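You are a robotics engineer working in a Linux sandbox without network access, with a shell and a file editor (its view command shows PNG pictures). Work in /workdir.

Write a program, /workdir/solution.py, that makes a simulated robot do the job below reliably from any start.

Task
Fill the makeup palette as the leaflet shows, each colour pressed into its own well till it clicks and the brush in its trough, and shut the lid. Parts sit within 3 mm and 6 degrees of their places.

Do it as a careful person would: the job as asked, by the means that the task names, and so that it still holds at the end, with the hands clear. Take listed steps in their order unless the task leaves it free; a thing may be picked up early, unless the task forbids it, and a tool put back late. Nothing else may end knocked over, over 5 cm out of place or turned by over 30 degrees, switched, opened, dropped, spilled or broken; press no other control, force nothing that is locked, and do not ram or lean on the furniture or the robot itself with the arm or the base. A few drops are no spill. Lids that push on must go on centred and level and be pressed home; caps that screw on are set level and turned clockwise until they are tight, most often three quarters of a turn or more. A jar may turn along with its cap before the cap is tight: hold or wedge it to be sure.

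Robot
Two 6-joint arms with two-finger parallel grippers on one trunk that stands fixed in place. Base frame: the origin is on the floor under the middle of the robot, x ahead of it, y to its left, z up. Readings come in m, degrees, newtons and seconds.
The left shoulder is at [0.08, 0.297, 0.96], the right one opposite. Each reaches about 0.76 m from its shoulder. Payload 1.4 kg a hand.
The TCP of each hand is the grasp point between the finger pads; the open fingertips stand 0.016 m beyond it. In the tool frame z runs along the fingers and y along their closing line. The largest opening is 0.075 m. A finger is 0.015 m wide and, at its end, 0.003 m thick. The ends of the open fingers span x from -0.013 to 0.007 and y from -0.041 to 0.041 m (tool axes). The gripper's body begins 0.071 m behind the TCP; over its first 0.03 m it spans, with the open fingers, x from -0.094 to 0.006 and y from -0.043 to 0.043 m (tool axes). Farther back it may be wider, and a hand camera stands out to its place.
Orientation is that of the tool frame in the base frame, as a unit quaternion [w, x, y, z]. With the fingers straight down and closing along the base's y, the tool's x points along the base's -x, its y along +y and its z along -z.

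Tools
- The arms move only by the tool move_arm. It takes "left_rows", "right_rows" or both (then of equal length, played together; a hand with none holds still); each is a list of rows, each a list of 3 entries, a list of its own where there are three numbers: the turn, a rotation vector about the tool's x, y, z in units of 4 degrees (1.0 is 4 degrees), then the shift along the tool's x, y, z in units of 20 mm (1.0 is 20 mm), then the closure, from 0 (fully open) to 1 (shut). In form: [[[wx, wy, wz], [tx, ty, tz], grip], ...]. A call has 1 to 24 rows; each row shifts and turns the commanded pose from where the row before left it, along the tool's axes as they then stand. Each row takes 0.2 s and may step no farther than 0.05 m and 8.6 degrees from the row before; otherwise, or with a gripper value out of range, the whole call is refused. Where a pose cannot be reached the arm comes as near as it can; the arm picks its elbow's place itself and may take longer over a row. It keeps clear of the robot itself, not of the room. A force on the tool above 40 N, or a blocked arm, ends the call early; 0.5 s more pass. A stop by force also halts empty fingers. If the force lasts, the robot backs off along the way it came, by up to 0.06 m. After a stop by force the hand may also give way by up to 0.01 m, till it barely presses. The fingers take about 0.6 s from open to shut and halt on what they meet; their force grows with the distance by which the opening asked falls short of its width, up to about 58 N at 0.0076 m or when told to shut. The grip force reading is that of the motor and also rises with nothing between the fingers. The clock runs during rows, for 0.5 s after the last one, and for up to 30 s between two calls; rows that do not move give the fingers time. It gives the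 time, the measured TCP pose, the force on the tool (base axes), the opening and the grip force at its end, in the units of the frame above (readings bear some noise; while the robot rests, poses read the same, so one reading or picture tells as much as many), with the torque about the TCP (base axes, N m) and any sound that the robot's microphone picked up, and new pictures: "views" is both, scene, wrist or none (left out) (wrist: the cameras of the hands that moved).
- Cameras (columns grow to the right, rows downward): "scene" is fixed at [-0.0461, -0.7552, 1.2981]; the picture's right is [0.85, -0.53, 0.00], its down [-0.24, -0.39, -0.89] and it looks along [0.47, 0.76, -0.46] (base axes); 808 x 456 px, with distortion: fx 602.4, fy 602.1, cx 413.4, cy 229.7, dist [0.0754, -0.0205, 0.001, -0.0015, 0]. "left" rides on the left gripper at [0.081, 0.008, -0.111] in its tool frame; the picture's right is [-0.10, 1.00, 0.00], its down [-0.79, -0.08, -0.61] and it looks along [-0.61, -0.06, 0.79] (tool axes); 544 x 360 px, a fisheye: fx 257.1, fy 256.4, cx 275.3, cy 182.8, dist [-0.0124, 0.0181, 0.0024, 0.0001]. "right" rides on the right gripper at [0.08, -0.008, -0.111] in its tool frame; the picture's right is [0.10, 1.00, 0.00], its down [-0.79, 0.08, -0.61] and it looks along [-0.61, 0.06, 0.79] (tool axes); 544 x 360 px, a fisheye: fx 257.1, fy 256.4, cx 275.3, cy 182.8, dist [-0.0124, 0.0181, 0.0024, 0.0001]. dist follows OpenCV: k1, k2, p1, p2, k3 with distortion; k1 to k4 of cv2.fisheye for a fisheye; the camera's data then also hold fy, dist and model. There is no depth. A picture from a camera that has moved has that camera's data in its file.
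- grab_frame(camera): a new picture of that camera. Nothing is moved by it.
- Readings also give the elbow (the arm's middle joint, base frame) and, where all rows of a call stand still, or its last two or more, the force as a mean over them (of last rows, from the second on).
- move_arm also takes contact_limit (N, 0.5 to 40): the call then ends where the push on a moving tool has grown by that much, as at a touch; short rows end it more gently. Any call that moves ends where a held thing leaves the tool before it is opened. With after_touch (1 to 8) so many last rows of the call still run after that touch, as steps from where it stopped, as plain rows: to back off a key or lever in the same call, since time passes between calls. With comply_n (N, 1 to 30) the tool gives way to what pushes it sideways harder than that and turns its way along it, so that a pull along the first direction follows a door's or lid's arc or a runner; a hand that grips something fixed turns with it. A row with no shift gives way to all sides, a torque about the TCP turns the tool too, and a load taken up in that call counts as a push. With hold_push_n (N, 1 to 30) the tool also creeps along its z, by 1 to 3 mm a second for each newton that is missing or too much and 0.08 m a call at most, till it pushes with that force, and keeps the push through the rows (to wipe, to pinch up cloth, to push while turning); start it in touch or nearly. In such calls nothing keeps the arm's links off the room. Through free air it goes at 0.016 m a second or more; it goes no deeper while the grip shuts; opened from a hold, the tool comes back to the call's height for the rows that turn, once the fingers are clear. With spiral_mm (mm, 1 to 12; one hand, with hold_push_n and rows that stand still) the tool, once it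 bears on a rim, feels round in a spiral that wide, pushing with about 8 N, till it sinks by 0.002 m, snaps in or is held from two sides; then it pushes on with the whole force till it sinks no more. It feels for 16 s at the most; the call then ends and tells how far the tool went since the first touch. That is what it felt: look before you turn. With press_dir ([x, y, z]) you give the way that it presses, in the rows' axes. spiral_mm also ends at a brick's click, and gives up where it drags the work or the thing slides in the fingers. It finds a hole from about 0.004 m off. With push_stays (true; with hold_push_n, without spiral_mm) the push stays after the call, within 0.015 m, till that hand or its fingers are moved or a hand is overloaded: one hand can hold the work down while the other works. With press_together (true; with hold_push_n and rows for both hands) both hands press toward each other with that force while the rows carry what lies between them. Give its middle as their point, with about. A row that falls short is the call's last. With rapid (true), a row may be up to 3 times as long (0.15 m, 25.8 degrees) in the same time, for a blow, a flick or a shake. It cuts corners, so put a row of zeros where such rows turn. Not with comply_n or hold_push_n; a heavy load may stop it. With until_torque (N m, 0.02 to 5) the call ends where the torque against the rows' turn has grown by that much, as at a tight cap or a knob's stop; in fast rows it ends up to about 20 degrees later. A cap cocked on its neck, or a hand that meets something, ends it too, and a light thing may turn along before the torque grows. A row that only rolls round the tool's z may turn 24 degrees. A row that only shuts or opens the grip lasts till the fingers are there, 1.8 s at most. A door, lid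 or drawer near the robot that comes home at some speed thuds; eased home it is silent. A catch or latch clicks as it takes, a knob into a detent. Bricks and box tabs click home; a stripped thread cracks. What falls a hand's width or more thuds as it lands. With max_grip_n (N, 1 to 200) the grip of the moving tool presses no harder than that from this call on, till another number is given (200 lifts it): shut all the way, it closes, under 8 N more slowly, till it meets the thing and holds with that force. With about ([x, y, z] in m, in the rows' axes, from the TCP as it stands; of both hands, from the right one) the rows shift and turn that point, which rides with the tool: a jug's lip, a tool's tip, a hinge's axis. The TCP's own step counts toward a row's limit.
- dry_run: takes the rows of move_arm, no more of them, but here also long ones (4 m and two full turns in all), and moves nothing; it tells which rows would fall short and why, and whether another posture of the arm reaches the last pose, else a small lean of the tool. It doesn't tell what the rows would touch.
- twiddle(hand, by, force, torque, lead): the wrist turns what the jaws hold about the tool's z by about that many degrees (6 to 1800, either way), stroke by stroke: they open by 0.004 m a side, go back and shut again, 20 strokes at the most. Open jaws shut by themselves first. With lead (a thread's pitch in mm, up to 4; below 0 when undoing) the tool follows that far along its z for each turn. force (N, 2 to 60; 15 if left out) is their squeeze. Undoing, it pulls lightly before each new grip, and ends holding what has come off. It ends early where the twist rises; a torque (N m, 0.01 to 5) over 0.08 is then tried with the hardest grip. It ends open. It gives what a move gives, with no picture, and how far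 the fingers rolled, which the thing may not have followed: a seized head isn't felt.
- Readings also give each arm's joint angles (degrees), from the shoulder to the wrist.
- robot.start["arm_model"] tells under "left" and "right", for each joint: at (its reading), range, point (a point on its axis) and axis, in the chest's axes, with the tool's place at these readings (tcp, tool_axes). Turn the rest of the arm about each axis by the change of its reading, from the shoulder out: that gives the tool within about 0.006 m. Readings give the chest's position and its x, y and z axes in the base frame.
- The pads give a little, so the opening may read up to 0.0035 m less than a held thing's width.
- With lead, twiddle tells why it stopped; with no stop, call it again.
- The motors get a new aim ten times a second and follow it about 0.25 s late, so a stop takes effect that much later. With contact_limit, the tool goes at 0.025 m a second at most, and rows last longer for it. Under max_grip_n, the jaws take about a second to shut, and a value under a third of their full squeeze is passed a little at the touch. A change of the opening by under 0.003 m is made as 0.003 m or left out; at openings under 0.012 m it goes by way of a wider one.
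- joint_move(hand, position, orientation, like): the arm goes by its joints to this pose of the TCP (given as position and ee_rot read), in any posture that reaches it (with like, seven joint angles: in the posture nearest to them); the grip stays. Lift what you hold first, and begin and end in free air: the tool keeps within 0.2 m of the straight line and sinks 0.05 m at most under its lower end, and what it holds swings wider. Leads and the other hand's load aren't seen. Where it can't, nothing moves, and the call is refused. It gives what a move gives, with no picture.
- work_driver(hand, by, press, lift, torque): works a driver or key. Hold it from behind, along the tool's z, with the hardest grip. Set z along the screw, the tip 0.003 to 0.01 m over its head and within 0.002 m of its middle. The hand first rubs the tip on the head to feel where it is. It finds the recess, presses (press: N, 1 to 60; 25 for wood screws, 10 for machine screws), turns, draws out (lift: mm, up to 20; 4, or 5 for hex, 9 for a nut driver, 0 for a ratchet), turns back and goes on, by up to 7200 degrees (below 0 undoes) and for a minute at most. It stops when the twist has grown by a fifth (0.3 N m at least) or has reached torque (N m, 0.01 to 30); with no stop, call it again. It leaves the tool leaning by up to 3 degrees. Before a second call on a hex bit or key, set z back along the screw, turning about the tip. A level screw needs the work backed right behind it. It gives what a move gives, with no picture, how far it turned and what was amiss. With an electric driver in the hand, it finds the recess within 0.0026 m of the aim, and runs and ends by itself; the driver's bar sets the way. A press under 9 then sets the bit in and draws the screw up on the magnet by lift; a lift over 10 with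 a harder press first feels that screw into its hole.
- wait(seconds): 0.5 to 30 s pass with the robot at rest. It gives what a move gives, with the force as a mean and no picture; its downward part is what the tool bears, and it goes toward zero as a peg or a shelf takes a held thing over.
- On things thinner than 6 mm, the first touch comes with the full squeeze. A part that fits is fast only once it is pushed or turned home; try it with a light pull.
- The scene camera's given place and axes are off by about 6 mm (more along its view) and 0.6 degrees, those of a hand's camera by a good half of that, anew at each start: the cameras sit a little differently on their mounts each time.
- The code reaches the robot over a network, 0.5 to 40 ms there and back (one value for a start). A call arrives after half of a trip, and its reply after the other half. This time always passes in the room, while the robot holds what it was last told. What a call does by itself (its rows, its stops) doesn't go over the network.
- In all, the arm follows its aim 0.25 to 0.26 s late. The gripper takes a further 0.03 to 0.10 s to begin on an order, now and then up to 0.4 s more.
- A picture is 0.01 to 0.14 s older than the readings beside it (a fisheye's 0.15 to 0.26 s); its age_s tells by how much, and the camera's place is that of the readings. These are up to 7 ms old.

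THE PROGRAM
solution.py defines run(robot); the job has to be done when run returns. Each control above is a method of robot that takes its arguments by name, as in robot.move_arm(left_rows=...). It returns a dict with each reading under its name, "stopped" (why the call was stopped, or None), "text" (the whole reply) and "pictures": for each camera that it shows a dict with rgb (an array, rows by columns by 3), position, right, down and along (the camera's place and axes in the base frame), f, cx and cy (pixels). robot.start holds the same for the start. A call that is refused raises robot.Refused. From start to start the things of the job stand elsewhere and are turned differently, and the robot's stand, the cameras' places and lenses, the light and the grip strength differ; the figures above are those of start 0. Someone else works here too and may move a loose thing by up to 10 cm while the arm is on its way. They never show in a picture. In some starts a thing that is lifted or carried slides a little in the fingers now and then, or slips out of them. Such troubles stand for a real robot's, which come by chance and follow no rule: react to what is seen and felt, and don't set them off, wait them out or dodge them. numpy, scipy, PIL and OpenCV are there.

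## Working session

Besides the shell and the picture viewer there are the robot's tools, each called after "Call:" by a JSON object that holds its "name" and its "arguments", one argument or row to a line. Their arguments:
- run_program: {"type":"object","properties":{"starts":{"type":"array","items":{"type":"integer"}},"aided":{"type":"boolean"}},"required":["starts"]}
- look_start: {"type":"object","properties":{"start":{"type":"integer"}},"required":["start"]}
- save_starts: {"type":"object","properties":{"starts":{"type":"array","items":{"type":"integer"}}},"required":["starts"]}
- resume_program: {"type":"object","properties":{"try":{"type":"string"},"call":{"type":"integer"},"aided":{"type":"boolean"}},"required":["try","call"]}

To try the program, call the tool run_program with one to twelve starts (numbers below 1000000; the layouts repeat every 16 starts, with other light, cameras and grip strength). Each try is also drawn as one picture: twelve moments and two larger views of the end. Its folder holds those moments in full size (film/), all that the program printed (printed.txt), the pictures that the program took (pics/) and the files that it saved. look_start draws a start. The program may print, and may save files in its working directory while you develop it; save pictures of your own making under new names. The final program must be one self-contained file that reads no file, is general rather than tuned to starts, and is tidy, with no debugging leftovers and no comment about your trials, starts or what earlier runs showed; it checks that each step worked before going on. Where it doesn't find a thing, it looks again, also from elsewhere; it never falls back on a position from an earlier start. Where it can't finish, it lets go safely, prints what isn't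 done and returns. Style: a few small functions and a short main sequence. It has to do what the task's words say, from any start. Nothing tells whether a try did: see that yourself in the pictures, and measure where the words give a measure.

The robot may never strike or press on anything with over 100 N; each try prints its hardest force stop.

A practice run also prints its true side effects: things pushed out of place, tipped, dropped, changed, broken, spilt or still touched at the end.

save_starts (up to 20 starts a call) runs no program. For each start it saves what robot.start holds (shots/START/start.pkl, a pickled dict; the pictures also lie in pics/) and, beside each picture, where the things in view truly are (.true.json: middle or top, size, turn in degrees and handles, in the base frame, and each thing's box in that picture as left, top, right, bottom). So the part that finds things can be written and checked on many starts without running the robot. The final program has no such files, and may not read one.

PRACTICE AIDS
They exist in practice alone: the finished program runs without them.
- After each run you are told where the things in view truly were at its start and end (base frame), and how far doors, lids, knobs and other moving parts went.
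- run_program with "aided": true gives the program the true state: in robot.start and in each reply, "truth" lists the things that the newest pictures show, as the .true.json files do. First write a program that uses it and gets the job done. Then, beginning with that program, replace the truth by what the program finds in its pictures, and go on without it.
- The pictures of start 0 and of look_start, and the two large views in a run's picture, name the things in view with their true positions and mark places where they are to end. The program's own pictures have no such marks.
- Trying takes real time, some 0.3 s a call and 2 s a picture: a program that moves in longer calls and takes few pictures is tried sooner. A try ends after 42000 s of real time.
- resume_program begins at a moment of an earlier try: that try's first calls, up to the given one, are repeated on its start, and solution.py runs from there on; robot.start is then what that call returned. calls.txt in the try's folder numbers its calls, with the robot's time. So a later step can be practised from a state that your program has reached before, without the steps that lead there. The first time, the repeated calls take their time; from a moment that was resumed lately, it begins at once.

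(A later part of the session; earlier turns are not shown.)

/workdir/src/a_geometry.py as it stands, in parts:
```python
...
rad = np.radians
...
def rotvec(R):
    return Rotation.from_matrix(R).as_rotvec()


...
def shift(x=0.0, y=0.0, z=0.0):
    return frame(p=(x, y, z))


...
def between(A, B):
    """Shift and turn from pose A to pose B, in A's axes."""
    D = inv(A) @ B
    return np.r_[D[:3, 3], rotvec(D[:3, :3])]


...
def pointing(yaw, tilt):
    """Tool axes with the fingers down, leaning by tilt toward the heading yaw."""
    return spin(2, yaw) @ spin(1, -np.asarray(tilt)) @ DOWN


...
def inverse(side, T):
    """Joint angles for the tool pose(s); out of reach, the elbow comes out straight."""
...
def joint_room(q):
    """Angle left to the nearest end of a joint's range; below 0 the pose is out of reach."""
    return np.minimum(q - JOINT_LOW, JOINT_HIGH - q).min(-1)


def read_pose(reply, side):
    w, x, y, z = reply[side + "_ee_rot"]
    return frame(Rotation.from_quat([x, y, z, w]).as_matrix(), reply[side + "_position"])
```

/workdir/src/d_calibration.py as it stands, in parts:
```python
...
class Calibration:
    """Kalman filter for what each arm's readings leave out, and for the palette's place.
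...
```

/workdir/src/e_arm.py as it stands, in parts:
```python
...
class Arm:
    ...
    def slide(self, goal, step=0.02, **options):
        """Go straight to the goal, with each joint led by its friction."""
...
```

```bash
cd /workdir && cat src/a_geometry.py src/b_pictures.py
```

```text
"""Fill a makeup palette as its leaflet shows, then shut the lid."""
import itertools

import cv2
import numpy as np
from scipy.optimize import linear_sum_assignment
from scipy.spatial.transform import Rotation

rad = np.radians

# ---------------------------------------------------------------- frames

def turn(v):
    return Rotation.from_rotvec(v).as_matrix()


def rotvec(R):
    return Rotation.from_matrix(R).as_rotvec()


def frame(R=np.eye(3), p=(0, 0, 0)):
    """4x4 pose; stacks of rotations or positions give a stack of poses."""
    R, p = np.asarray(R, float), np.asarray(p, float)
    T = np.zeros(np.broadcast_shapes(R.shape[:-2], p.shape[:-1]) + (4, 4))
    T[..., :3, :3], T[..., :3, 3], T[..., 3, 3] = R, p, 1
    return T


def shift(x=0.0, y=0.0, z=0.0):
    return frame(p=(x, y, z))


def spin(axis, angle):
    """Pose(s) turned about the x, y or z axis (0, 1, 2)."""
    angle = np.asarray(angle, float)
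    T = np.tile(np.eye(4), angle.shape + (1, 1))
    i, j = (axis + 1) % 3, (axis + 2) % 3
    T[..., i, i] = T[..., j, j] = np.cos(angle)
    T[..., j, i], T[..., i, j] = np.sin(angle), -np.sin(angle)
    return T


def inv(T):
    R = np.swapaxes(T[..., :3, :3], -1, -2)
    return frame(R, -(R @ T[..., :3, 3:])[..., 0])


def apply(T, P):
    P = np.asarray(P, float)
    if T.ndim == 2:
        return P @ T[:3, :3].T + T[:3, 3]
    return P @ np.swapaxes(T[..., :3, :3], -1, -2) + T[..., None, :3, 3]


def nudge(T, d):
    return T @ frame(turn(d[3:]), d[:3])


def between(A, B):
    """Shift and turn from pose A to pose B, in A's axes."""
    D = inv(A) @ B
    return np.r_[D[:3, 3], rotvec(D[:3, :3])]


def blend(A, B, f):
    d = between(A, B)
    return nudge(A, f * d)


def unit(v):
    return v / (np.linalg.norm(v, axis=-1, keepdims=True) + 1e-12)


def wrap(angle, period=2 * np.pi):
    return (angle + period / 2) % period - period / 2


def heading(T):
    return np.arctan2(T[..., 1, 0], T[..., 0, 0])


def gap(A, B):
    """Distance between two poses as seen from above."""
    return np.linalg.norm(A[..., :2, 3] - B[..., :2, 3], axis=-1)


TABLE = 0.74
DOWN = np.diag([-1.0, 1, -1, 1])


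def lying(x, y, yaw, z=TABLE):
    return shift(x, y, z) @ spin(2, yaw)


def levelled(T, z=TABLE):
    return lying(T[0, 3], T[1, 3], heading(T), z)


def pointing(yaw, tilt):
    """Tool axes with the fingers down, leaning by tilt toward the heading yaw."""
    return spin(2, yaw) @ spin(1, -np.asarray(tilt)) @ DOWN


# ---------------------------------------------------------------- the arms' kinematics

SIDES = ("left", "right")
SHOULDER = {"left": np.array([0.06, 0.3, 0.96]), "right": np.array([0.06, -0.3, 0.96])}
JOINT_AXES = (2, 1, 1, 1, 0, 2)
JOINT_STEPS = np.array([[0, 0, 0], [0.02, 0, 0], [0, 0, 0.264], [0.245, 0, 0.06], [0, 0, -0.074], [0, 0, 0]])
WRIST_TO_TOOL = shift(-0.044, 0, -0.1663) @ DOWN
JOINT_LOW, JOINT_HIGH = rad([-100, -80, -60, -172, -78, -112]), rad([100, 112, 80, -4, 78, 112])


def links(side, q):
    """Frames of the six joints and of the tool."""
    T, out = frame(p=SHOULDER[side]), []
    for j, (axis, step) in enumerate(zip(JOINT_AXES, JOINT_STEPS)):
        T = T @ frame(p=step) @ spin(axis, q[..., j])
        out.append(T)
    return out + [T @ WRIST_TO_TOOL]


def forward(side, q):
    return links(side, q)[-1]


def inverse(side, T):
    """Joint angles for the tool pose(s); out of reach, the elbow comes out straight."""
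    W = T @ inv(WRIST_TO_TOOL)
    w = W[..., :3, 3] - SHOULDER[side]
    swing = np.arctan2(w[..., 1], w[..., 0])
    R = spin(2, -swing) @ W
    pitch = np.arctan2(R[..., 0, 2], R[..., 2, 2])
    r = np.hypot(w[..., 0], w[..., 1]) + 0.074 * np.sin(pitch) - 0.02
    h = w[..., 2] + 0.074 * np.cos(pitch)
    upper, fore = 0.264, np.hypot(0.245, 0.06)
    bend = np.arccos(np.clip((r * r + h * h - upper ** 2 - fore ** 2) / (2 * upper * fore), -1, 1))
    lift = np.arctan2(r, h) - np.arctan2(fore * np.sin(bend), upper + fore * np.cos(bend))
    elbow = bend - np.arctan2(0.245, 0.06)
    return np.stack([swing, lift, elbow, pitch - lift - elbow, -np.arcsin(np.clip(R[..., 1, 2], -1, 1)),
                     np.arctan2(R[..., 1, 0], R[..., 1, 1])], -1)


def joint_room(q):
    """Angle left to the nearest end of a joint's range; below 0 the pose is out of reach."""
    return np.minimum(q - JOINT_LOW, JOINT_HIGH - q).min(-1)


def read_pose(reply, side):
    w, x, y, z = reply[side + "_ee_rot"]
    return frame(Rotation.from_quat([x, y, z, w]).as_matrix(), reply[side + "_position"])


# ---------------------------------------------------------------- pictures

def camera_pose(pic):
    axes = np.array([pic["right"], pic["down"], pic["along"]], float).T
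    return frame(Rotation.from_matrix(axes).as_matrix(), pic["position"])


def finger_corners(opening):
    """Corners of each of the two fingers in the tool frame."""
    slices = ((0.016, (-0.002, 0.007), 0.003), (-0.01, (-0.022, 0.007), 0.011), (-0.061, (-0.092, 0.007), 0.025))
    one = np.array([[x, opening / 2 + y, z] for z, xs, thick in slices for x in xs for y in (0, thick)])
    return one, one * [1, -1, 1]


class View:
    """A hand camera's picture, with the poses of camera and tool in the base frame."""

    def __init__(self, pic, tool, mount, opening):
        self.pic, self.opening = pic, opening
        self.rgb = cv2.GaussianBlur(pic["rgb"].astype(np.float32), (0, 0), 0.7)
        self.grey = self.rgb.mean(2)
        self.place(tool, mount)

    def place(self, tool, mount):
        self.tool, self.camera = tool, tool @ mount
        self.to_camera, self.eye = inv(self.camera), self.camera[:3, 3]
        v, u = np.indices(self.grey.shape)
        self.lens = np.hypot(u - self.pic["cx"], v - self.pic["cy"]) < 1.05 * self.pic["f"]
        body = list(itertools.product((0.008, -0.09), (-0.046, 0.046), (-0.06, -0.13)))
        parts = [apply(tool, P) for P in (*finger_corners(self.opening), body)]
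        self.open = self.lens & ~self.cover(parts, 4)

    def project(self, P):
        C = apply(self.to_camera, P)
        r = np.hypot(C[..., 0], C[..., 1]) + 1e-12
        angle = np.arctan2(r, C[..., 2])
        scale = angle * np.polyval(np.r_[self.pic["dist"][::-1], 1], angle ** 2) / r
        return C[..., :2] * scale[..., None] * [self.pic["f"], self.pic["fy"]] + [self.pic["cx"], self.pic["cy"]]

    def cover(self, bodies, margin=0):
        """Mask of the pixels that convex bodies, given by their corners, take up."""
        mask = np.zeros(self.grey.shape, np.uint8)
        for P in bodies:
            hull = cv2.convexHull(np.clip(self.project(P), -2000, 2000).astype(np.float32))
            cv2.fillConvexPoly(mask, np.round(hull).astype(np.int32), 1)
        return cv2.dilate(mask, cv2.getStructuringElement(cv2.MORPH_ELLIPSE, (2 * margin + 1,) * 2)) > 0


def sample(image, uv):
    flat = uv.reshape(-1, 2).astype(np.float32)
    grid = np.pad(flat, ((0, -len(flat) % 512), (0, 0))).reshape(-1, 512, 2)
    values = cv2.remap(image, grid, None, cv2.INTER_LINEAR, borderMode=cv2.BORDER_REPLICATE)
    return values.reshape((-1,) + image.shape[2:])[:len(flat)].reshape(uv.shape[:-1] + image.shape[2:])


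def within(mask, uv):
    u, v = np.round(uv[..., 0]).astype(int), np.round(uv[..., 1]).astype(int)
    h, w = mask.shape
    return (u > 1) & (u < w - 2) & (v > 1) & (v < h - 2) & mask[v.clip(0, h - 1), u.clip(0, w - 1)]


def edge(a, b, outward, count):
    """Rows of (point, direction, outward normal) along a straight edge."""
    a, b = np.array(a, float), np.array(b, float)
    P = a + ((np.arange(count) + 0.5) / count)[:, None] * (b - a)
    return np.hstack([P, np.tile(unit(b - a), (count, 1)), np.tile(outward, (count, 1))])


def rectangle(hx, hy, z, nx, ny, trim=0.0015):
    return np.vstack([edge((s * hx, trim - hy, z), (s * hx, hy - trim, z), (s, 0, 0), ny) for s in (1, -1)] +
                     [edge((trim - hx, s * hy, z), (hx - trim, s * hy, z), (0, s, 0), nx) for s in (1, -1)])


def circle(radius, z, count):
    a = (np.arange(count) + 0.5) * 2 * np.pi / count
    c, s, o = np.cos(a), np.sin(a), np.zeros(count)
    return np.c_[radius * c, radius * s, o + z, -s, c, o, c, s, o]


def facing(edges, eye):
    return ((eye - edges[:, :3]) * edges[:, 6:9]).sum(1) > 0


def edges_in_picture(view, T, edges):
    """Pixels, outward normals and tangents of a model's edges at the pose T."""
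    uv, along, out = (view.project(apply(T, edges[:, :3] + 1e-4 * d)) for d in (0, edges[:, 3:6], edges[:, 6:9]))
    tangent = unit(along - uv)
    normal = tangent[..., ::-1] * [1, -1]
    return uv, normal * np.sign(((out - uv) * normal).sum(-1, keepdims=True)), tangent


def nearest_steps(image, uv, normal, tangent, reach):
    """Offset and contrast of the clearest step near each pixel: to lighter in a grey image, any in a colour one."""
    s = np.arange(-reach - 1, reach + 1.01, 0.5)
    line = uv[:, None] + s[None, :, None] * normal[:, None]
    profile = sum(sample(image, line + k * tangent[:, None]) for k in (-1.2, 0, 1.2)) / 3
    step = (profile[:, 2:] - profile[:, :-2]) / (profile.mean(1, keepdims=True) + 12)
    step = np.sqrt((step ** 2).mean(2)) if image.ndim == 3 else step
    peak = (step[:, 1:-1] >= step[:, :-2]) & (step[:, 1:-1] > step[:, 2:])
    score = np.where(peak, step[:, 1:-1], 0) * np.exp(-0.5 * (s[2:-2] / reach) ** 2)
    i = score.argmax(1) + 1
    a, b, c = (step[np.arange(len(i)), i + k] for k in (-1, 0, 1))
    offset = s[i + 1] + 0.25 * np.clip((a - c) / np.minimum(a - 2 * b + c, -1e-6), -1, 1)
    return offset, np.where(score.max(1) > 0, b, 0)


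class Fit:
    """Pose of an edge model in a view. model(eye, reach) gives its edges; spread is the doubt about the start."""

    def __init__(self, view, image, mask, model, start, spread, reaches):
        prior = np.diag((0.5 / np.asarray(spread)) ** 2)
        self.view, self.pose = view, start
        for reach in reaches:
            edges = model(apply(inv(self.pose), view.eye), reach)
            uv, normal, tangent = edges_in_picture(view, self.pose, edges)
            seen = within(mask, uv)
            offset, contrast = nearest_steps(image, uv, normal, tangent, reach)
            found, trust = uv + offset[:, None] * normal, seen * np.clip(contrast / 0.04, 0, 1) ** 2
            for k in range(3):
                poses = self.pose @ SMALL_MOVES
                pixels = view.project(apply(poses, edges[:, :3]))
                miss = ((found - pixels[0]) * normal).sum(1)
                J = ((pixels[1:] - pixels[0]) * normal).sum(2) / 1e-5
                weighted = J * trust / (1 + (miss * (1.5 + k) / reach) ** 2)
                self.information = weighted @ J.T
                pull = weighted @ miss - prior @ between(start, self.pose)
                self.pose = nudge(self.pose, np.linalg.solve(self.information + prior, pull))
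        self.edges, self.seen, self.contrast = edges, seen, contrast
        self.matched = seen & (trust > 0.25) & (np.abs(miss) < 1)
        self.quality = self.matched.sum() / max(seen.sum(), 1)


SMALL_MOVES = np.array([np.eye(4)] + [nudge(np.eye(4), 1e-5 * d) for d in np.eye(6)])
```

```bash
cd /workdir && cat src/c_models.py src/d_calibration.py src/e_arm.py src/z_exp.py dev.py build.sh mont.py
```

```text
# ---------------------------------------------------------------- shapes of the things
# Each thing's frame lies in the middle of its underside. The palette's x runs toward the trough, its y toward the hinge.

PALETTE_HALF, PALETTE_TOP = (0.12, 0.072), 0.012
HINGE, LID_LENGTH, LID_OPEN = (0.075, 0.012), 0.15, rad(118)
WELLS = [(-0.092 + 0.046 * column, y) for y in (0.044, 0.0, -0.0447) for column in range(4)] + [(0.094, -0.001)]
HALF = {"square": (0.014, 0.014), "round": (0.015, 0.015), "brush": (0.055, 0.0065)}
HEIGHT = 0.013
SHAPES = ["square"] * 8 + ["round"] * 4 + ["brush"]


def box_corners(hx, hy, low, high):
    return np.array(list(itertools.product((-hx, hx), (-hy, hy), (low, high))))


def corners(shape):
    if shape == "round":
        return np.vstack([circle(HALF[shape][0], z, 12)[:, :3] for z in (0, HEIGHT)])
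    return box_corners(*HALF[shape], 0, HEIGHT)


def well_rim(k):
    rim = {"square": rectangle(0.01464, 0.01464, PALETTE_TOP, 6, 6), "round": circle(0.0163, PALETTE_TOP, 24),
           "brush": rectangle(0.0074, 0.0568, PALETTE_TOP, 2, 20)}[SHAPES[k]]
    rim[:, :2] += WELLS[k]
    return rim


RIMS = [well_rim(k) for k in range(len(WELLS))]


def palette_edges(eye, empty):
    """The outline, but for its hinge side, and the rims of the empty wells."""
    outline = rectangle(0.1192, 0.0715, PALETTE_TOP, 46, 28, 0.003)
    outline[facing(outline, eye), 2] = 0
    return np.vstack([outline[outline[:, 7] < 0.5]] + [RIMS[k] for k in empty])


def pan_edges(shape, eye):
    hx, hy = HALF[shape]
    top, foot = (circle(hx, z, 40) if shape == "round" else rectangle(hx, hy, z, 10, 10) for z in (HEIGHT, 0))
    parts = [top, foot[facing(foot, eye)]]
    if shape == "square":
        for sx, sy in itertools.product((-1, 1), repeat=2):
            if (sx * eye[0] > hx) != (sy * eye[1] > hy):
                parts.append(edge((sx * hx, sy * hy, 0.003), (sx * hx, sy * hy, HEIGHT - 0.002), (sx, sy, 0), 3))
    return np.vstack(parts)


def finger_edges(opening):
    """The fingers' outline as their own camera sees it, in the tool frame."""
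    w = opening / 2
    return np.vstack([part for s in (1, -1) for part in (
        edge((0.007, s * (w + 0.002), 0.013), (0.007, s * (w + 0.0055), -0.006), (0, s, 0), 12),
        edge((0.007, s * (w + 0.0117), -0.025), (0.007, s * (w + 0.0221), -0.05), (0, s, 0), 12),
        edge((-0.0097, s * w, 0.012), (-0.0317, s * w, -0.02), (0, -s, 0), 14),
        edge((0.007, s * (w + 0.0005), 0.013), (0.007, s * (w + 0.002), 0.013), (0, 0, 1), 2))])


# ---------------------------------------------------------------- self-calibration

class Calibration:
    """Kalman filter for what each arm's readings leave out, and for the palette's place.

    Per arm: joint offsets, sag per lever arm, gear play, tool offset and the camera's seat on its mount."""

    ARM_SPREAD = np.r_[rad([0.8, 2, 2.5, 2.5, 2, 3]), [1e-4, 0.02, 0.02, 0.05, 0.05, 1e-4], rad([0.1] * 6),
                       [0.002] * 3, [0.003] * 3, rad([0.4] * 3)]
    PLAY = rad([0.2, 0, 0, 0, 0.12, 0.1])

    def __init__(self, start):
        n = len(self.ARM_SPREAD)
        self.part = {"left": np.arange(n), "right": np.arange(n, 2 * n)}
        self.state = np.zeros(2 * n + 3)
        self.doubt = np.diag(np.r_[self.ARM_SPREAD, self.ARM_SPREAD, 1, 1, 1] ** 2)
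        self.seat = {s: inv(read_pose(start, s)) @ camera_pose(start["pictures"][s]) for s in SIDES}

    def joint_errors(self, side, q, lag, state):
        x = state[self.part[side]]
        *joints, tool = links(side, q)
        weight = apply(tool, (-0.044, 0, -0.1))
        lever = [np.cross(T[:3, axis], weight - T[:3, 3])[2] for T, axis in zip(joints, JOINT_AXES)]
        return x[:6] - x[6:12] * lever + (x[12:18] - self.PLAY) * lag

    def tool(self, side, q, lag, state=None):
        """True tool pose at the read joint angles; lag tells, from -1 to 1, which way each joint is driven."""
        state = self.state if state is None else state
        return forward(side, q + self.joint_errors(side, q, lag, state)) @ frame(p=state[self.part[side]][18:21])

    def joints(self, side, T):
        """Joint readings at which the tool truly has the pose T."""
        q = inverse(side, T @ frame(p=-self.state[self.part[side]][18:21]))
        return q - self.joint_errors(side, q, 0, self.state)

    def mount(self, side, state=None):
        return nudge(self.seat[side], (self.state if state is None else state)[self.part[side]][21:])

    def palette(self, state=None):
        return lying(*(self.state if state is None else state)[-3:])

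    def palette_moved(self, pose, spread):
        self.state[-3:] = pose[0, 3], pose[1, 3], heading(pose)
        self.doubt[-3:, -3:] += np.diag([spread, spread, 10 * spread]) ** 2

    def absorb(self, side, fit, predict, floor):
        """Take in a fit; predict(state) gives the fitted thing's pose in the camera's frame."""
        seen = fit.view.to_camera @ fit.pose
        noise = 0.25 * np.linalg.inv(fit.information + np.eye(6)) + np.diag(floor) ** 2
        state, J = self.state.copy(), np.zeros((6, len(self.state)))
        for _ in range(2):
            miss = between(seen, predict(state))
            for i in [*self.part[side], -3, -2, -1]:
                other = state.copy()
                other[i] += 1e-5
                J[:, i] = (between(seen, predict(other)) - miss) / 1e-5
            spread = J @ self.doubt @ J.T + noise
            gain, miss = self.doubt @ J.T @ np.linalg.inv(spread), miss + J @ (self.state - state)
            state = self.state - gain @ miss
        surprise = miss @ np.linalg.solve(spread, miss)
        if surprise < 40:
            self.state, self.doubt = state, self.doubt - gain @ J @ self.doubt
        return surprise

    def see_fingers(self, side, fit):
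        return self.absorb(side, fit, lambda x: inv(self.mount(side, x)), [0.0007] * 3 + [0.01] * 3)

    def see_palette(self, side, q, lag, fit):
        def predict(x):
            return inv(self.tool(side, q, lag, x) @ self.mount(side, x)) @ self.palette(x)
        return self.absorb(side, fit, predict, [0.0007] * 3 + [0.007, 0.007, 0.003])


# ---------------------------------------------------------------- moving an arm

FRICTION = rad([0.25, 0.65, 0.6, 0.4, 0.4, 0.4])
MAX_OPENING = 0.075


class Arm:
    def __init__(self, robot, side, calibration):
        self.robot, self.side, self.calibration = robot, side, calibration
        self.reply, self.closure = robot.start, 0.0
        self.command = read_pose(robot.start, side)

    @property
    def joints(self):
        return inverse(self.side, read_pose(self.reply, self.side))

    @property
    def lag(self):
        return np.tanh((inverse(self.side, self.command) - self.joints) / 0.002)

    @property
    def pose(self):
        return self.calibration.tool(self.side, self.joints, self.lag)

    @property
    def opening(self):
        return self.reply[self.side + "_opening"]

    def play(self, joint_path, step=0.04, rest=0, **options):
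        """Command the joint angles of the path one after the other, in rows of at most step metres."""
        rows = []
        for q in joint_path:
            goal = forward(self.side, q)
            d = between(self.command, goal)
            count = int(max(np.linalg.norm(d[:3]) / step, np.linalg.norm(d[3:]) / rad(8))) + 1
            for left in range(count, 0, -1):
                d = between(self.command, goal) / left
                rows.append([(d[3:] / rad(4)).tolist(), (d[:3] / 0.02).tolist(), self.closure])
                self.command = nudge(self.command, d)
        rows += [[[0, 0, 0], [0, 0, 0], self.closure]] * rest
        for first in range(0, len(rows), 24):
            self.reply = self.robot.move_arm(**{self.side + "_rows": rows[first:first + 24]}, **options)
            LOG.append(dict(side=self.side, cmd=self.command, o=self.reply, kw=options))
        return self.reply

    def slide(self, goal, step=0.02, **options):
        """Go straight to the goal, with each joint led by its friction."""
        start, before = self.pose, self.joints
        d = between(start, goal)
        count = int(max(np.linalg.norm(d[:3]) / step, np.linalg.norm(d[3:]) / rad(6))) + 1
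        path = []
        for k in range(1, count + 1):
            q = self.calibration.joints(self.side, nudge(start, d * k / count))
            path.append(q + FRICTION * np.tanh((q - before) / rad(0.3)))
            before = q
        return self.play(path, **options)

    def grip(self, opening, **options):
        self.closure = float(np.clip(1 - opening / MAX_OPENING, 0, 1))
        return self.play([], rest=1, **options)

    def look(self):
        self.play([], rest=1, views="wrist")
        return View(self.reply["pictures"][self.side], self.pose, self.calibration.mount(self.side), self.opening)


LOG = []
import pickle
np.set_printoptions(precision=2, suppress=True, linewidth=170)
def mm(d): return np.r_[d[:3]*1000, np.degrees(d[3:])].round(1)
def err(T, G):
    return np.r_[(T[:3,3]-G[:3,3])*1000, np.degrees(rotvec(T[:3,:3]@G[:3,:3].T))].round(1)
def see_palette(arm, cal, view, empty, wide=False):
    f = Fit(view, view.grey, view.open, lambda eye, r: palette_edges(eye, empty if r <= 5 else ()), cal.palette(), [.02,.02,.01,.05,.05,.05] if wide else [.004]*3+[.02]*3, (20,12,8,5,3,2) if wide else (5,3,2))
    s = cal.see_palette(arm.side, arm.joints, arm.lag, f) if f.quality > .7 else -1
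    print(" palette q %.2f n %d surprise %.1f" % (f.quality, f.seen.sum(), s), err(f.pose, cal.palette()))
    return f
def calib(arm, cal, W):
    c = W[:3,3]
    for dx, dy, z, yaw, tilt in ((-.14,-.1,.97,.4,.1),(-.06,-.16,.93,1.2,.25),(-.08,-.02,.90,-.3,.3),(-.1,-.1,.85,.5,0),(-.02,-.1,.84,0.,.3)):
        arm.slide(shift(c[0]+dx, c[1]+dy, z) @ pointing(yaw, tilt), .04)
        v = arm.look()
        f = Fit(v, v.grey, v.lens, lambda e, r: finger_edges(v.opening), v.tool, [.004]*3+[.006]*3, (12,8,5,3,2))
        if f.quality > .6: print(" fingers", f.quality, cal.see_fingers(arm.side, f))
        v.place(arm.pose, cal.mount(arm.side))
        see_palette(arm, cal, v, range(13), True)
def say(arm, tag, G=None):
    r = arm.reply
    print(tag, "t", r["t"], "err", None if G is None else err(arm.pose, G), "F", r[arm.side+"_contact_force"], "open", arm.opening, r[arm.side+"_grasp_force"], "stop:", r["stopped"], {k: v for k, v in r.items() if not k.startswith(("left_", "right_", "chest", "left joints", "right joints")) and k not in ("text","t","stopped","truth","pictures")})
def run(robot):
    cal = Calibration(robot.start); arm = Arm(robot, "right", cal); L = Arm(robot, "left", cal)
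    tr = robot.start["truth"]; t = [t for t in tr if t["name"] == "makeup palette"][0]
    W = lying(*t["centre"][:2], rad(t["yaw"])); cal.palette_moved(W, 0); cal.doubt[-3:,-3:] = np.diag([.0005,.0005,.005])**2
    L.slide(shift(.24,.27,1.0) @ pointing(0,0), .04)
    calib(arm, cal, W)
    pans = [t for t in tr if "pan" in t["name"] and t["centre"][1] < -.05 and t["centre"][0] < .45]
    empty = set(range(13))
    for t in pans[:3]:
        shape = "square" if "eye" in t["name"] else "round"; k = max(i for i in empty if SHAPES[i] == shape)
        X = lying(*t["centre"][:2], wrap(rad(t["yaw"]) - .5, np.pi/2) + .5 if shape == "square" else .3)
        tilt = rad(15); g = shift(0,0,.0065) @ pointing(0, tilt) @ shift(-.001,0,-.016)
        arm.slide(shift(z=.06) @ X @ g); arm.grip(.05)
        arm.slide(shift(z=.025) @ X @ g); v = arm.look()
        f = Fit(v, v.rgb, v.open, lambda e, r: pan_edges(shape, e), X, [.004,.004,.001,.003,.003,.1 if shape == "square" else .001], (5,3,2,1.5))
        print(shape, "pan fit", f.quality, err(f.pose, X)); X = levelled(f.pose)
        arm.slide(X @ g, .006); say(arm, "down", X @ g)
        arm.grip(0, max_grip_n=30); say(arm, "grip", X @ g); v = arm.look()
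        held = inv(arm.pose) @ X
        arm.slide(shift(z=.04) @ X @ g); v = arm.look(); say(arm, "lift")
        f = Fit(v, v.rgb, v.lens, lambda e, r: pan_edges(shape, e), v.tool @ held, [.003,.003,.002,.02,.02,.05 if shape == "square" else .001], (5,3,2,1.5))
        print(" held fit", f.quality, mm(between(v.tool @ held, f.pose)), "in tool", (inv(v.tool) @ f.pose)[:3,3]*1000); held = inv(v.tool) @ f.pose
        G = cal.palette() @ shift(*WELLS[k], PALETTE_TOP) @ spin(2, np.pi/2)
        arm.slide(shift(z=.03) @ G @ inv(held), .03)
        arm.slide(shift(z=.008) @ G @ inv(held), .01); v = arm.look(); say(arm, "hover", shift(z=.008) @ G @ inv(held))
        f = see_palette(arm, cal, v, empty - {k}); v.place(v.tool, cal.mount("right"))
        G = f.pose @ shift(*WELLS[k], PALETTE_TOP) @ spin(2, np.pi/2)
        arm.slide(shift(z=.001) @ G @ inv(held), .003); say(arm, "low", G @ inv(held))
        d = (arm.pose[:3,:3].T @ [0,0,-1]).tolist()
        arm.play([], rest=3, hold_push_n=15, spiral_mm=5, press_dir=d, views="wrist"); say(arm, "spiral", G @ inv(held)); print(arm.reply["text"][-700:])
        arm.command = read_pose(arm.reply, "right")
        arm.grip(.04); say(arm, "open", G @ inv(held))
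        arm.slide(shift(z=.04) @ G @ inv(held)); v = arm.look(); say(arm, "up", shift(z=.04) @ G @ inv(held))
        print([(x["name"], x["centre"], x["tilt"], x["foot_top_z"]) for x in arm.reply["truth"] if "palette" == x["name"][-7:] or np.linalg.norm(np.array(x["centre"][:2]) - G[:2,3]) < .02])
        r = robot.joint_move(hand="right", position=arm.reply["right_position"], orientation=arm.reply["right_ee_rot"]); arm.command = read_pose(arm.reply, "right"); arm.reply = r; say(arm, "sync", shift(z=.04) @ G @ inv(held))
        empty.discard(k); cal.palette_moved(cal.palette(), .003); see_palette(arm, cal, arm.look(), empty)
    pickle.dump(dict(start=robot.start, log=LOG), open("log.pkl", "wb"))
import glob,pickle,json,time
exec(''.join(open(f).read() for f in sorted(glob.glob('/workdir/src/[a-y]_*.py'))))
np.set_printoptions(precision=2,suppress=True,linewidth=170)
def draw(view,T,edges,ok=None,img=None,sc=1):
    uv=view.project(apply(T,edges[:,:3]))
    for i,u in enumerate(uv):
        cv2.circle(img,tuple(np.round((u+.5)*sc-.5).astype(int).tolist()),0 if sc<2 else 1,(0,255,0) if ok is None or ok[i] else (0,0,255),-1)
def bgr(view,sc=1,gain=None):
    a=view.pic['rgb'][:,:,::-1].astype(np.float32);a=a*(gain or 170/np.percentile(a,80))
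    return cv2.resize(np.clip(a,0,255).astype(np.uint8),None,fx=sc,fy=sc,interpolation=cv2.INTER_CUBIC)
#!/bin/bash
# usage: build.sh [tail file]
cd /workdir; cat src/[a-y]_*.py ${1:-src/z_exp.py} > solution.py; python3 -m py_compile solution.py
import sys,cv2,numpy as np
# usage: mont.py out cols scale files...  (hand pictures are turned upright)
out,cols,sc=sys.argv[1],int(sys.argv[2]),float(sys.argv[3])
ims=[]
for f in sys.argv[4:]:
    a=cv2.imread(f)
    if a.shape[:2]==(360,544): a=np.ascontiguousarray(a[::-1,::-1])
    a=cv2.resize(a,None,fx=sc,fy=sc,interpolation=cv2.INTER_CUBIC if sc>1 else cv2.INTER_AREA)
    cv2.putText(a,f.split('/')[-1][:-4],(3,12),0,0.45,(0,255,255),1)
    ims.append(a)
H=max(a.shape[0] for a in ims);W=max(a.shape[1] for a in ims)
ims=[np.pad(a,((0,H-a.shape[0]),(0,W-a.shape[1]),(0,0))) for a in ims]
while len(ims)%cols: ims.append(np.zeros_like(ims[0]))
cv2.imwrite(out,np.vstack([np.hstack(ims[i:i+cols]) for i in range(0,len(ims),cols)]))
```

View /workdir/runs/006_start20/film.png

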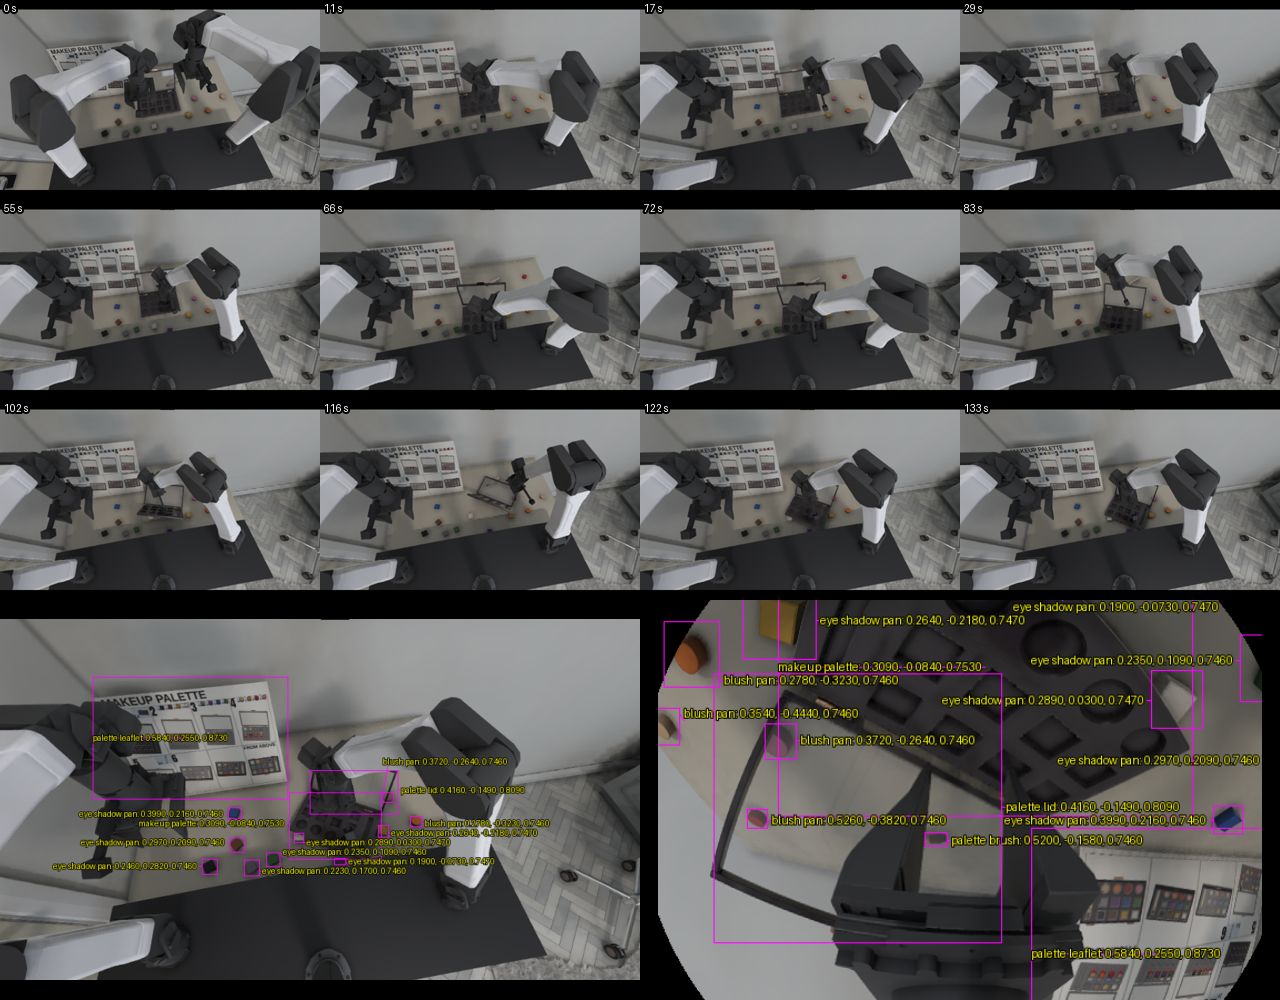

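```bash
cd /workdir && cat runs/006_start20/calls.txt | head -50; ls runs/006_start20/pics | head -80; python3 - <<'E'
import pickle
D=pickle.load(open('runs/006_start20/log.pkl','rb'))
for t in D['start']['truth']: print(t['name'],t['centre'],t.get('yaw'))
print(D['start']['text'][:3000])
E
```

```text
1 2.0 s move_arm
2 3.3 s move_arm
3 4.0 s move_arm
4 6.3 s move_arm
5 7.0 s move_arm
6 10.6 s move_arm
7 11.4 s move_arm
8 13.8 s move_arm
9 14.5 s move_arm
10 16.3 s move_arm
11 17.1 s move_arm
12 18.9 s move_arm
13 19.8 s move_arm
14 20.7 s move_arm
15 21.5 s move_arm
16 22.2 s move_arm
17 24.8 s move_arm
18 25.5 s move_arm
19 26.5 s move_arm
20 27.2 s move_arm
21 29.0 s move_arm
22 30.5 s move_arm
23 31.3 s move_arm
24 34.0 s move_arm
25 54.8 s move_arm
26 60.3 s move_arm
27 61.7 s move_arm
28 62.4 s move_arm
29 63.2 s joint_move
30 63.9 s move_arm
31 66.3 s move_arm
32 71.8 s move_arm
33 73.4 s move_arm
34 74.1 s move_arm
35 75.3 s move_arm
36 76.6 s move_arm
37 77.3 s move_arm
38 78.5 s move_arm
39 79.2 s move_arm
40 81.4 s move_arm
41 83.3 s move_arm
42 84.1 s move_arm
43 89.1 s move_arm
44 101.6 s move_arm
45 102.5 s move_arm
46 103.9 s move_arm
47 104.6 s move_arm
48 105.4 s joint_move
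49 106.1 s move_arm
50 108.9 s move_arm
000_left.json
000_left.png
000_right.json
000_right.png
000_scene.json
000_scene.png
003_right.json
003_right.png
006_right.json
006_right.png
008_right.json
008_right.png
011_right.json
011_right.png
013_right.json
013_right.png
018_right.json
018_right.png
022_right.json
022_right.png
024_right.json
024_right.png
028_right.json
028_right.png
031_right.json
031_right.png
036_right.json
036_right.png
038_right.json
038_right.png
044_right.json
044_right.png
047_right.json
047_right.png
050_right.json
050_right.png
054_right.json
054_right.png
057_right.json
057_right.png
061_right.json
061_right.png
063_right.json
063_right.png
068_right.json
068_right.png
072_right.json
072_right.png
074_right.json
074_right.png
077_right.json
077_right.png
080_right.json
080_right.png
084_right.json
084_right.png
086_right.json
086_right.png
makeup palette [0.375, -0.043, 0.746] -90.0
palette brush [0.52, -0.158, 0.746] 115.0
eye shadow pan [0.235, 0.01, 0.746] -170.0
eye shadow pan [0.268, -0.201, 0.746] -78.0
eye shadow pan [0.297, 0.209, 0.746] -54.0
eye shadow pan [0.246, 0.282, 0.746] 21.0
eye shadow pan [0.235, 0.109, 0.746] -165.0
eye shadow pan [0.399, 0.216, 0.746] 72.0
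eye shadow pan [0.195, -0.074, 0.746] 78.0
eye shadow pan [0.223, 0.17, 0.746] -152.0
blush pan [0.373, -0.266, 0.746] -119.0
blush pan [0.526, -0.382, 0.746] 24.0
blush pan [0.278, -0.323, 0.746] -105.0
blush pan [0.354, -0.444, 0.746] -25.0
palette lid [0.494, -0.042, 0.814] None
palette leaflet [0.584, 0.255, 0.873] -90.0
t: 0.0
left_position: [0.2721, 0.0355, 0.9567]
left_ee_rot: [0.006, 0.004, 1.0, -0.002]
left_contact_force: [-0.6, 0.8, -1.0]
left_torque: [0.02, -0.02, 0.0]
left_opening: 0.0751
left_grasp_force: 0.1
left_joint angles: [46.1, 20.8, 0.0, 85.1, 73.5, 90.4, 45.8]
left_elbow: [0.1389, 0.2179, 1.2071]
right_position: [0.2844, -0.1737, 1.0169]
right_ee_rot: [0.001, 0.0, 1.0, 0.006]
right_contact_force: [0.3, 0.0, 0.2]
right_torque: [0.03, 0.0, 0.02]
right_opening: 0.0751
right_grasp_force: 0.0
right_joint angles: [24.9, 5.5, 0.0, 90.4, 83.7, 89.4, 24.9]
right_elbow: [0.101, -0.281, 1.2229]
chest position: [0.0001, 0.0002, 0.9601]
chest axes: [[1.0, -0.0004, 0.0], [0.0004, 1.0, 0.0], [0.0, 0.0, 1.0]]
head pan, tilt: [-10.0, 62.5]
```

```bash
cd /workdir && cat > t1.py <<'E'
from dev import *
D=pickle.load(open('runs/006_start20/log.pkl','rb'))
for i,l in enumerate(D['log']):
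    s=l['side'];T=read_pose(l['o'],s)
    if s=='left' or i<12: continue
    print(i,l['o']['t'],'pos',(T[:3,3]*1000).round(0),'meas-cmd',((T[:3,3]-l['cmd'][:3,3])*1000).round(1),np.degrees(rotvec(T[:3,:3]@l['cmd'][:3,:3].T)).round(1),list(l['kw']),[v[:110] for k,v in l['o'].items() if 'reach' in k])
E
python3 t1.py | cut -c1-260 | head -42
```

```text
12 19.8 pos [ 265. -194.  823.] meas-cmd [-1.   0.1 -1.6] [-0.5  0.1 -0.2] [] []
13 20.7 pos [ 266. -193.  788.] meas-cmd [3.  2.9 2.5] [ 0.1 -0.5  0.2] [] []
14 21.5 pos [ 266. -193.  788.] meas-cmd [3.  2.9 2.5] [ 0.1 -0.5  0.2] ['views'] []
15 22.2 pos [ 265. -194.  786.] meas-cmd [ 4.8  2.6 24.8] [ 0.1 -0.2  1. ] [] ["row 1 (row 1: the arm would meet the robot's body; short by 0.004 m and 0.0 degrees)"]
16 24.8 pos [ 265. -194.  786.] meas-cmd [ 4.6  2.4 24.6] [ 0.1 -0.2  1. ] ['max_grip_n'] []
17 25.5 pos [ 265. -194.  786.] meas-cmd [ 4.6  2.4 24.6] [ 0.1 -0.2  1. ] ['views'] []
18 26.5 pos [ 269. -191.  830.] meas-cmd [ 0.1  1.5 20.4] [-0.3  0.7  1.2] [] []
19 27.2 pos [ 269. -191.  830.] meas-cmd [ 0.1  1.7 20.5] [-0.1  0.7  1.2] ['views'] []
20 29.0 pos [373. -75. 852.] meas-cmd [ 0.2  2.8 23.6] [ 0.7 -0.4  1.1] [] []
21 30.5 pos [370. -76. 830.] meas-cmd [ 0.1  5.2 27.6] [ 0.5 -0.4  1.4] [] []
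22 31.3 pos [370. -76. 830.] meas-cmd [ 0.1  5.1 27.6] [ 0.4 -0.4  1.3] ['views'] []
23 34.0 pos [372. -74. 824.] meas-cmd [ 2.7  5.1 28.4] [ 0.4 -0.2  1.6] [] []
24 54.8 pos [373. -72. 765.] meas-cmd [  3.4   6.8 -30.4] [ 2.7 -1.   1.9] ['hold_push_n', 'spiral_mm', 'press_dir', 'views'] []
25 60.3 pos [375. -77. 766.] meas-cmd [ 2.3 -4.8  0.6] [-1.3 -0.8 -1.5] [] []
26 61.7 pos [353. -93. 807.] meas-cmd [-21.1 -18.4 -38.5] [-4.8  4.4 -1.4] [] []
27 62.4 pos [353. -93. 807.] meas-cmd [-21.2 -18.1 -38.6] [-5.1  4.3 -1.3] ['views'] []
28 63.9 pos [349. -96. 805.] meas-cmd [-3.3 -2.7 -2.3] [-0.5  0.8 -0.1] ['views'] []
29 66.3 pos [232. -77. 830.] meas-cmd [ 43.7 -12.3   4.3] [ -5.4 -10.8   3.4] [] []
30 71.8 pos [232. -78. 829.] meas-cmd [ 43.6 -12.4   4.1] [ -5.4 -10.8   3.4] [] []
31 73.4 pos [196. -77. 793.] meas-cmd [  9.4 -12.8   7.6] [-3.5 -2.6  1.7] [] ["row 5 (row 5: the arm would meet the robot's body; short by 0.015 m and 3.0 degrees)"]
32 74.1 pos [196. -77. 793.] meas-cmd [  9.3 -12.8   7.6] [-3.5 -2.6  1.7] ['views'] []
33 75.3 pos [199. -80. 792.] meas-cmd [ 12.1 -14.4  31.1] [-4.3 -3.1  1.8] [] ["row 3 (row 3: the arm would meet the robot's body; short by 0.005 m and 1.0 degrees)"]
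34 76.6 pos [202. -81. 793.] meas-cmd [ 15.8 -15.7  31.4] [-4.7 -4.1  1.7] ['max_grip_n'] []
35 77.3 pos [202. -81. 793.] meas-cmd [ 15.9 -15.7  31.4] [-4.7 -4.1  1.7] ['views'] []
36 78.5 pos [205. -74. 835.] meas-cmd [ 14.9 -15.9  25.3] [-5.6 -4.5  1.8] [] []
37 79.2 pos [204. -74. 835.] meas-cmd [ 14.5 -15.7  25.5] [-5.6 -4.5  1.8] ['views'] []
38 81.4 pos [394. -56. 878.] meas-cmd [ 1.4 -8.4 43.3] [-5.4 -3.1  1.4] [] []
39 83.3 pos [404. -52. 863.] meas-cmd [15.4 -3.2 55.1] [-4.7 -5.7  1.9] [] []
40 84.1 pos [404. -52. 863.] meas-cmd [15.4 -3.3 55.1] [-4.7 -5.7  1.9] ['views'] []
41 89.1 pos [403. -50. 854.] meas-cmd [16.7 -4.9 54.4] [-4.7 -5.6  1.7] [] []
42 101.6 pos [412. -42. 780.] meas-cmd [ 25.8   2.9 -19.1] [-4.1 -7.   1.3] ['hold_push_n', 'spiral_mm', 'press_dir', 'views'] []
43 102.5 pos [412. -48. 781.] meas-cmd [-0.4 -6.5  0.8] [-1.3 -0.1 -0.5] [] []
44 103.9 pos [381. -47. 829.] meas-cmd [-10.5  -6.  -20.8] [-1.7  2.5  0.8] [] []
45 104.6 pos [380. -47. 829.] meas-cmd [-10.7  -5.8 -20.8] [-1.7  2.7  0.7] ['views'] []
46 106.1 pos [380. -47. 829.] meas-cmd [-0.7  0.  -0.2] [-0.1 -0.  -0. ] ['views'] []
47 108.9 pos [ 375. -248.  826.] meas-cmd [ 5.5 14.3  0.1] [ 3.1 -0.7  0.7] [] []
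48 109.8 pos [ 374. -247.  826.] meas-cmd [ 4.9 14.6  0.2] [ 3.3 -0.8  1. ] [] []
49 110.8 pos [ 385. -257.  795.] meas-cmd [16.1  6.9  9.5] [ 1.6 -3.4  0.7] [] []
50 111.5 pos [ 385. -257.  795.] meas-cmd [16.1  6.9  9.5] [ 1.6 -3.4  0.7] ['views'] []
51 113.3 pos [ 388. -259.  777.] meas-cmd [17.3  4.6 15.4] [ 1.  -3.7  0.6] [] []
52 116.0 pos [ 392. -269.  777.] meas-cmd [20.7 -5.5 15.7] [-1.6 -4.6 -0.3] ['max_grip_n'] []
53 116.8 pos [ 392. -269.  777.] meas-cmd [20.7 -5.3 15.7] [-1.5 -4.6 -0.3] ['views'] []
```

```bash
cd /workdir && cat > src/z_probe.py <<'E'
import pickle, re
def rows_to(A, poses):
    rows = []
    for G in poses:
        d = between(A, G); rows.append([(d[3:]/rad(4)).tolist(), (d[:3]/.02).tolist(), 0]); A = G
    return rows
def run(robot):
    cal = Calibration(robot.start); arm = Arm(robot, "right", cal); L = Arm(robot, "left", cal)
    L.slide(shift(.24,.35,1.05) @ pointing(0,0), .04)
    arm.slide(shift(.3,-.25,1.0) @ pointing(0,0), .04)
    out = []
    first = True
    for y in (-.55,-.45,-.3,-.15,0.):
        for yaw in (-90,-45,0,45,90,135):
            for tilt in (0,15,-15):
                P = pointing(rad(yaw), rad(tilt))
                poses = [shift(.3,y,.9) @ P] + [shift(.32-.01*k,y,.763) @ P for k in range(22)]
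                if joint_room(inverse("right", np.array(poses[:14]))).min() < 0: continue
                r = robot.dry_run(right_rows=rows_to(arm.command, poses))
                if first: print(r); first = False
                out.append(("x", y, yaw, tilt, poses, r))
    for x in (.0,.08,.12):
        for y in (-.62,-.55,-.05):
            P = pointing(np.arctan2(y+.3, x-.06), 0)
            poses = [shift(.3,y,1.0) @ P] + [shift(x,y,1.0-.01*k) @ P for k in range(22)]
            r = robot.dry_run(right_rows=rows_to(arm.command, poses))
            out.append(("z", x, y, 0, poses, r))
    pickle.dump(out, open("probe.pkl", "wb"))
E
./build.sh src/z_probe.py
```

```text
(no output)
```

Call:
{"name": "run_program", "arguments": {
  "starts": [20],
  "aided": true
}}

```text
start 20: the program ran to its end; ended at 6 s after 78 calls; force stops 0; side effects: none; picture: runs/007_start20/film.png
truly, at the start (base frame, m): makeup palette middle [0.375, -0.043, 0.746], turned -90.0 degrees; palette brush middle [0.52, -0.158, 0.746], turned 115.0 degrees; eye shadow pan middle [0.235, 0.01, 0.746], turned -170.0 degrees; eye shadow pan middle [0.268, -0.201, 0.746], turned -78.0 degrees; eye shadow pan middle [0.297, 0.209, 0.746], turned -54.0 degrees; eye shadow pan middle [0.246, 0.282, 0.746], turned 21.0 degrees; eye shadow pan middle [0.235, 0.109, 0.746], turned -165.0 degrees; eye shadow pan middle [0.399, 0.216, 0.746], turned 72.0 degrees; eye shadow pan middle [0.195, -0.074, 0.746], turned 78.0 degrees; eye shadow pan middle [0.223, 0.17, 0.746], turned -152.0 degrees; blush pan middle [0.373, -0.266, 0.746], turned -119.0 degrees; blush pan middle [0.526, -0.382, 0.746], turned 24.0 degrees; blush pan middle [0.278, -0.323, 0.746],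 turned -105.0 degrees; blush pan middle [0.354, -0.444, 0.746], turned -25.0 degrees; palette lid middle [0.494, -0.042, 0.814], turned to 118.0 degrees (shut 0.0, open 118.0); palette leaflet middle [0.584, 0.255, 0.873], turned -90.0 degrees
truly, at the end (base frame, m): makeup palette middle [0.375, -0.043, 0.746], turned -90.0 degrees; palette brush middle [0.52, -0.158, 0.746], turned 115.0 degrees; eye shadow pan middle [0.235, 0.01, 0.746], turned -170.0 degrees; eye shadow pan middle [0.268, -0.201, 0.746], turned -78.0 degrees; eye shadow pan middle [0.297, 0.209, 0.746], turned -54.0 degrees; eye shadow pan middle [0.246, 0.282, 0.746], turned 21.0 degrees; eye shadow pan middle [0.235, 0.109, 0.746], turned -165.0 degrees; eye shadow pan middle [0.399, 0.216, 0.746], turned 72.0 degrees; eye shadow pan middle [0.195, -0.074, 0.746], turned 78.0 degrees; eye shadow pan middle [0.223, 0.17, 0.746], turned -152.0 degrees; blush pan middle [0.373, -0.266, 0.746], turned -119.0 degrees; blush pan middle [0.526, -0.382, 0.746], turned 24.0 degrees; blush pan middle [0.278, -0.323, 0.746], turned -105.0 degrees; blush pan middle [0.354, -0.444, 0.746], turned -25.0 degrees; palette lid middle [0.494, -0.042, 0.814], turned to 118.0 degrees (shut 0.0, open 118.0); palette leaflet middle [0.584, 0.255, 0.873], turned -90.0 degrees
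truly, parts that move: palette lid turns from 0 (shut) to 118 (open) degrees: 118 at the start, 118 to 118 on the way, 118 at the end; door lever turns from 0 (shut) to 40 (open) degrees: -0 at the start, -0 to -0 on the way, -0 at the end
ach', 'every row is in reach': '', 'truth': [{'name': 'makeup palette', 'centre': [0.375, -0.043, 0.746], 'size': [0.24, 0.144, 0.012], 'yaw': -90.0, 'tilt': 0, 'foot_top_z': [0.74, 0.752]}, {'name': 'palette brush', 'centre': [0.52, -0.158, 0.746], 'size': [0.11, 0.013, 0.013], 'yaw': 115.0, 'tilt': 0, 'foot_top_z': [0.74, 0.753]}, {'name': 'eye shadow pan', 'centre': [0.235, 0.01, 0.746], 'size': [0.028, 0.028, 0.013], 'yaw': -170.0, 'tilt': 0, 'foot_top_z': [0.74, 0.753]}, {'name': 'eye shadow pan', 'centre': [0.268, -0.201, 0.746], 'size': [0.028, 0.028, 0.013], 'yaw': -78.0, 'tilt': 0, 'foot_top_z': [0.74, 0.753]}, {'name': 'eye shadow pan', 'centre': [0.297, 0.209, 0.746], 'size': [0.028, 0.028, 0.013], 'yaw': -54.0, 'tilt': 0, 'foot_top_z': [0.74, 0.753]}, {'name': 'eye shadow pan', 'centre': [0.246, 0.282, 0.746], 'size': [0.028, 0.028, 0.013], 'yaw': 21.0, 'tilt': 0, 'foot_top_z': [0.74, 0.753]}, {'name': 'eye shadow pan', 'centre': [0.235, 0.109, 0.746], 'size': [0.028, 0.028, 0.013], 'yaw': -165.0, 'tilt': 0, 'foot_top_z': [0.74, 0.753]}, {'name': 'eye shadow pan', 'centre': [0.399, 0.216, 0.746], 'size': [0.028, 0.028, 0.013], 'yaw': 72.0, 'tilt': 0, 'foot_top_z': [0.74, 0.753]}, {'name': 'eye shadow pan', 'centre': [0.195, -0.074, 0.746], 'size': [0.028, 0.028, 0.013], 'yaw': 78.0, 'tilt': 0, 'foot_top_z': [0.74, 0.753]}, {'name': 'eye shadow pan', 'centre': [0.223, 0.17, 0.746], 'size': [0.028, 0.028, 0.013], 'yaw': -152.0, 'tilt': 0, 'foot_top_z': [0.74, 0.753]}, {'name': 'blush pan', 'centre': [0.373, -0.266, 0.746], 'size':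 [0.03, 0.03, 0.013], 'yaw': -119.0, 'tilt': 0, 'foot_top_z': [0.74, 0.753]}, {'name': 'blush pan', 'centre': [0.526, -0.382, 0.746], 'size': [0.03, 0.03, 0.013], 'yaw': 24.0, 'tilt': 0, 'foot_top_z': [0.74, 0.753]}, {'name': 'blush pan', 'centre': [0.278, -0.323, 0.746], 'size': [0.03, 0.03, 0.013], 'yaw': -105.0, 'tilt': 0, 'foot_top_z': [0.74, 0.753]}, {'name': 'blush pan', 'centre': [0.354, -0.444, 0.746], 'size': [0.03, 0.03, 0.013], 'yaw': -25.0, 'tilt': 0, 'foot_top_z': [0.74, 0.753]}, {'name': 'door lever', 'centre': [0.039, 0.522, 1.021], 'handles': [[0.008, 0.444, 1.022]], 'moves': 'turns', 'axis': [0.0, -1.0, 0.0], 'pivot': [0.078, 0.502, 1.02], 'now': -0.0, 'shut_open': [0.0, 40.0]}, {'name': 'palette lid', 'centre': [0.494, -0.042, 0.814], 'handles': [[0.531, -0.042, 0.881]], 'moves': 'turns', 'axis': [0.0, 1.0, 0.0], 'pivot': [0.45, -0.043, 0.752], 'now': 118.0, 'shut_open': [0.0, 118.0]}], 'pictures': {}}
```

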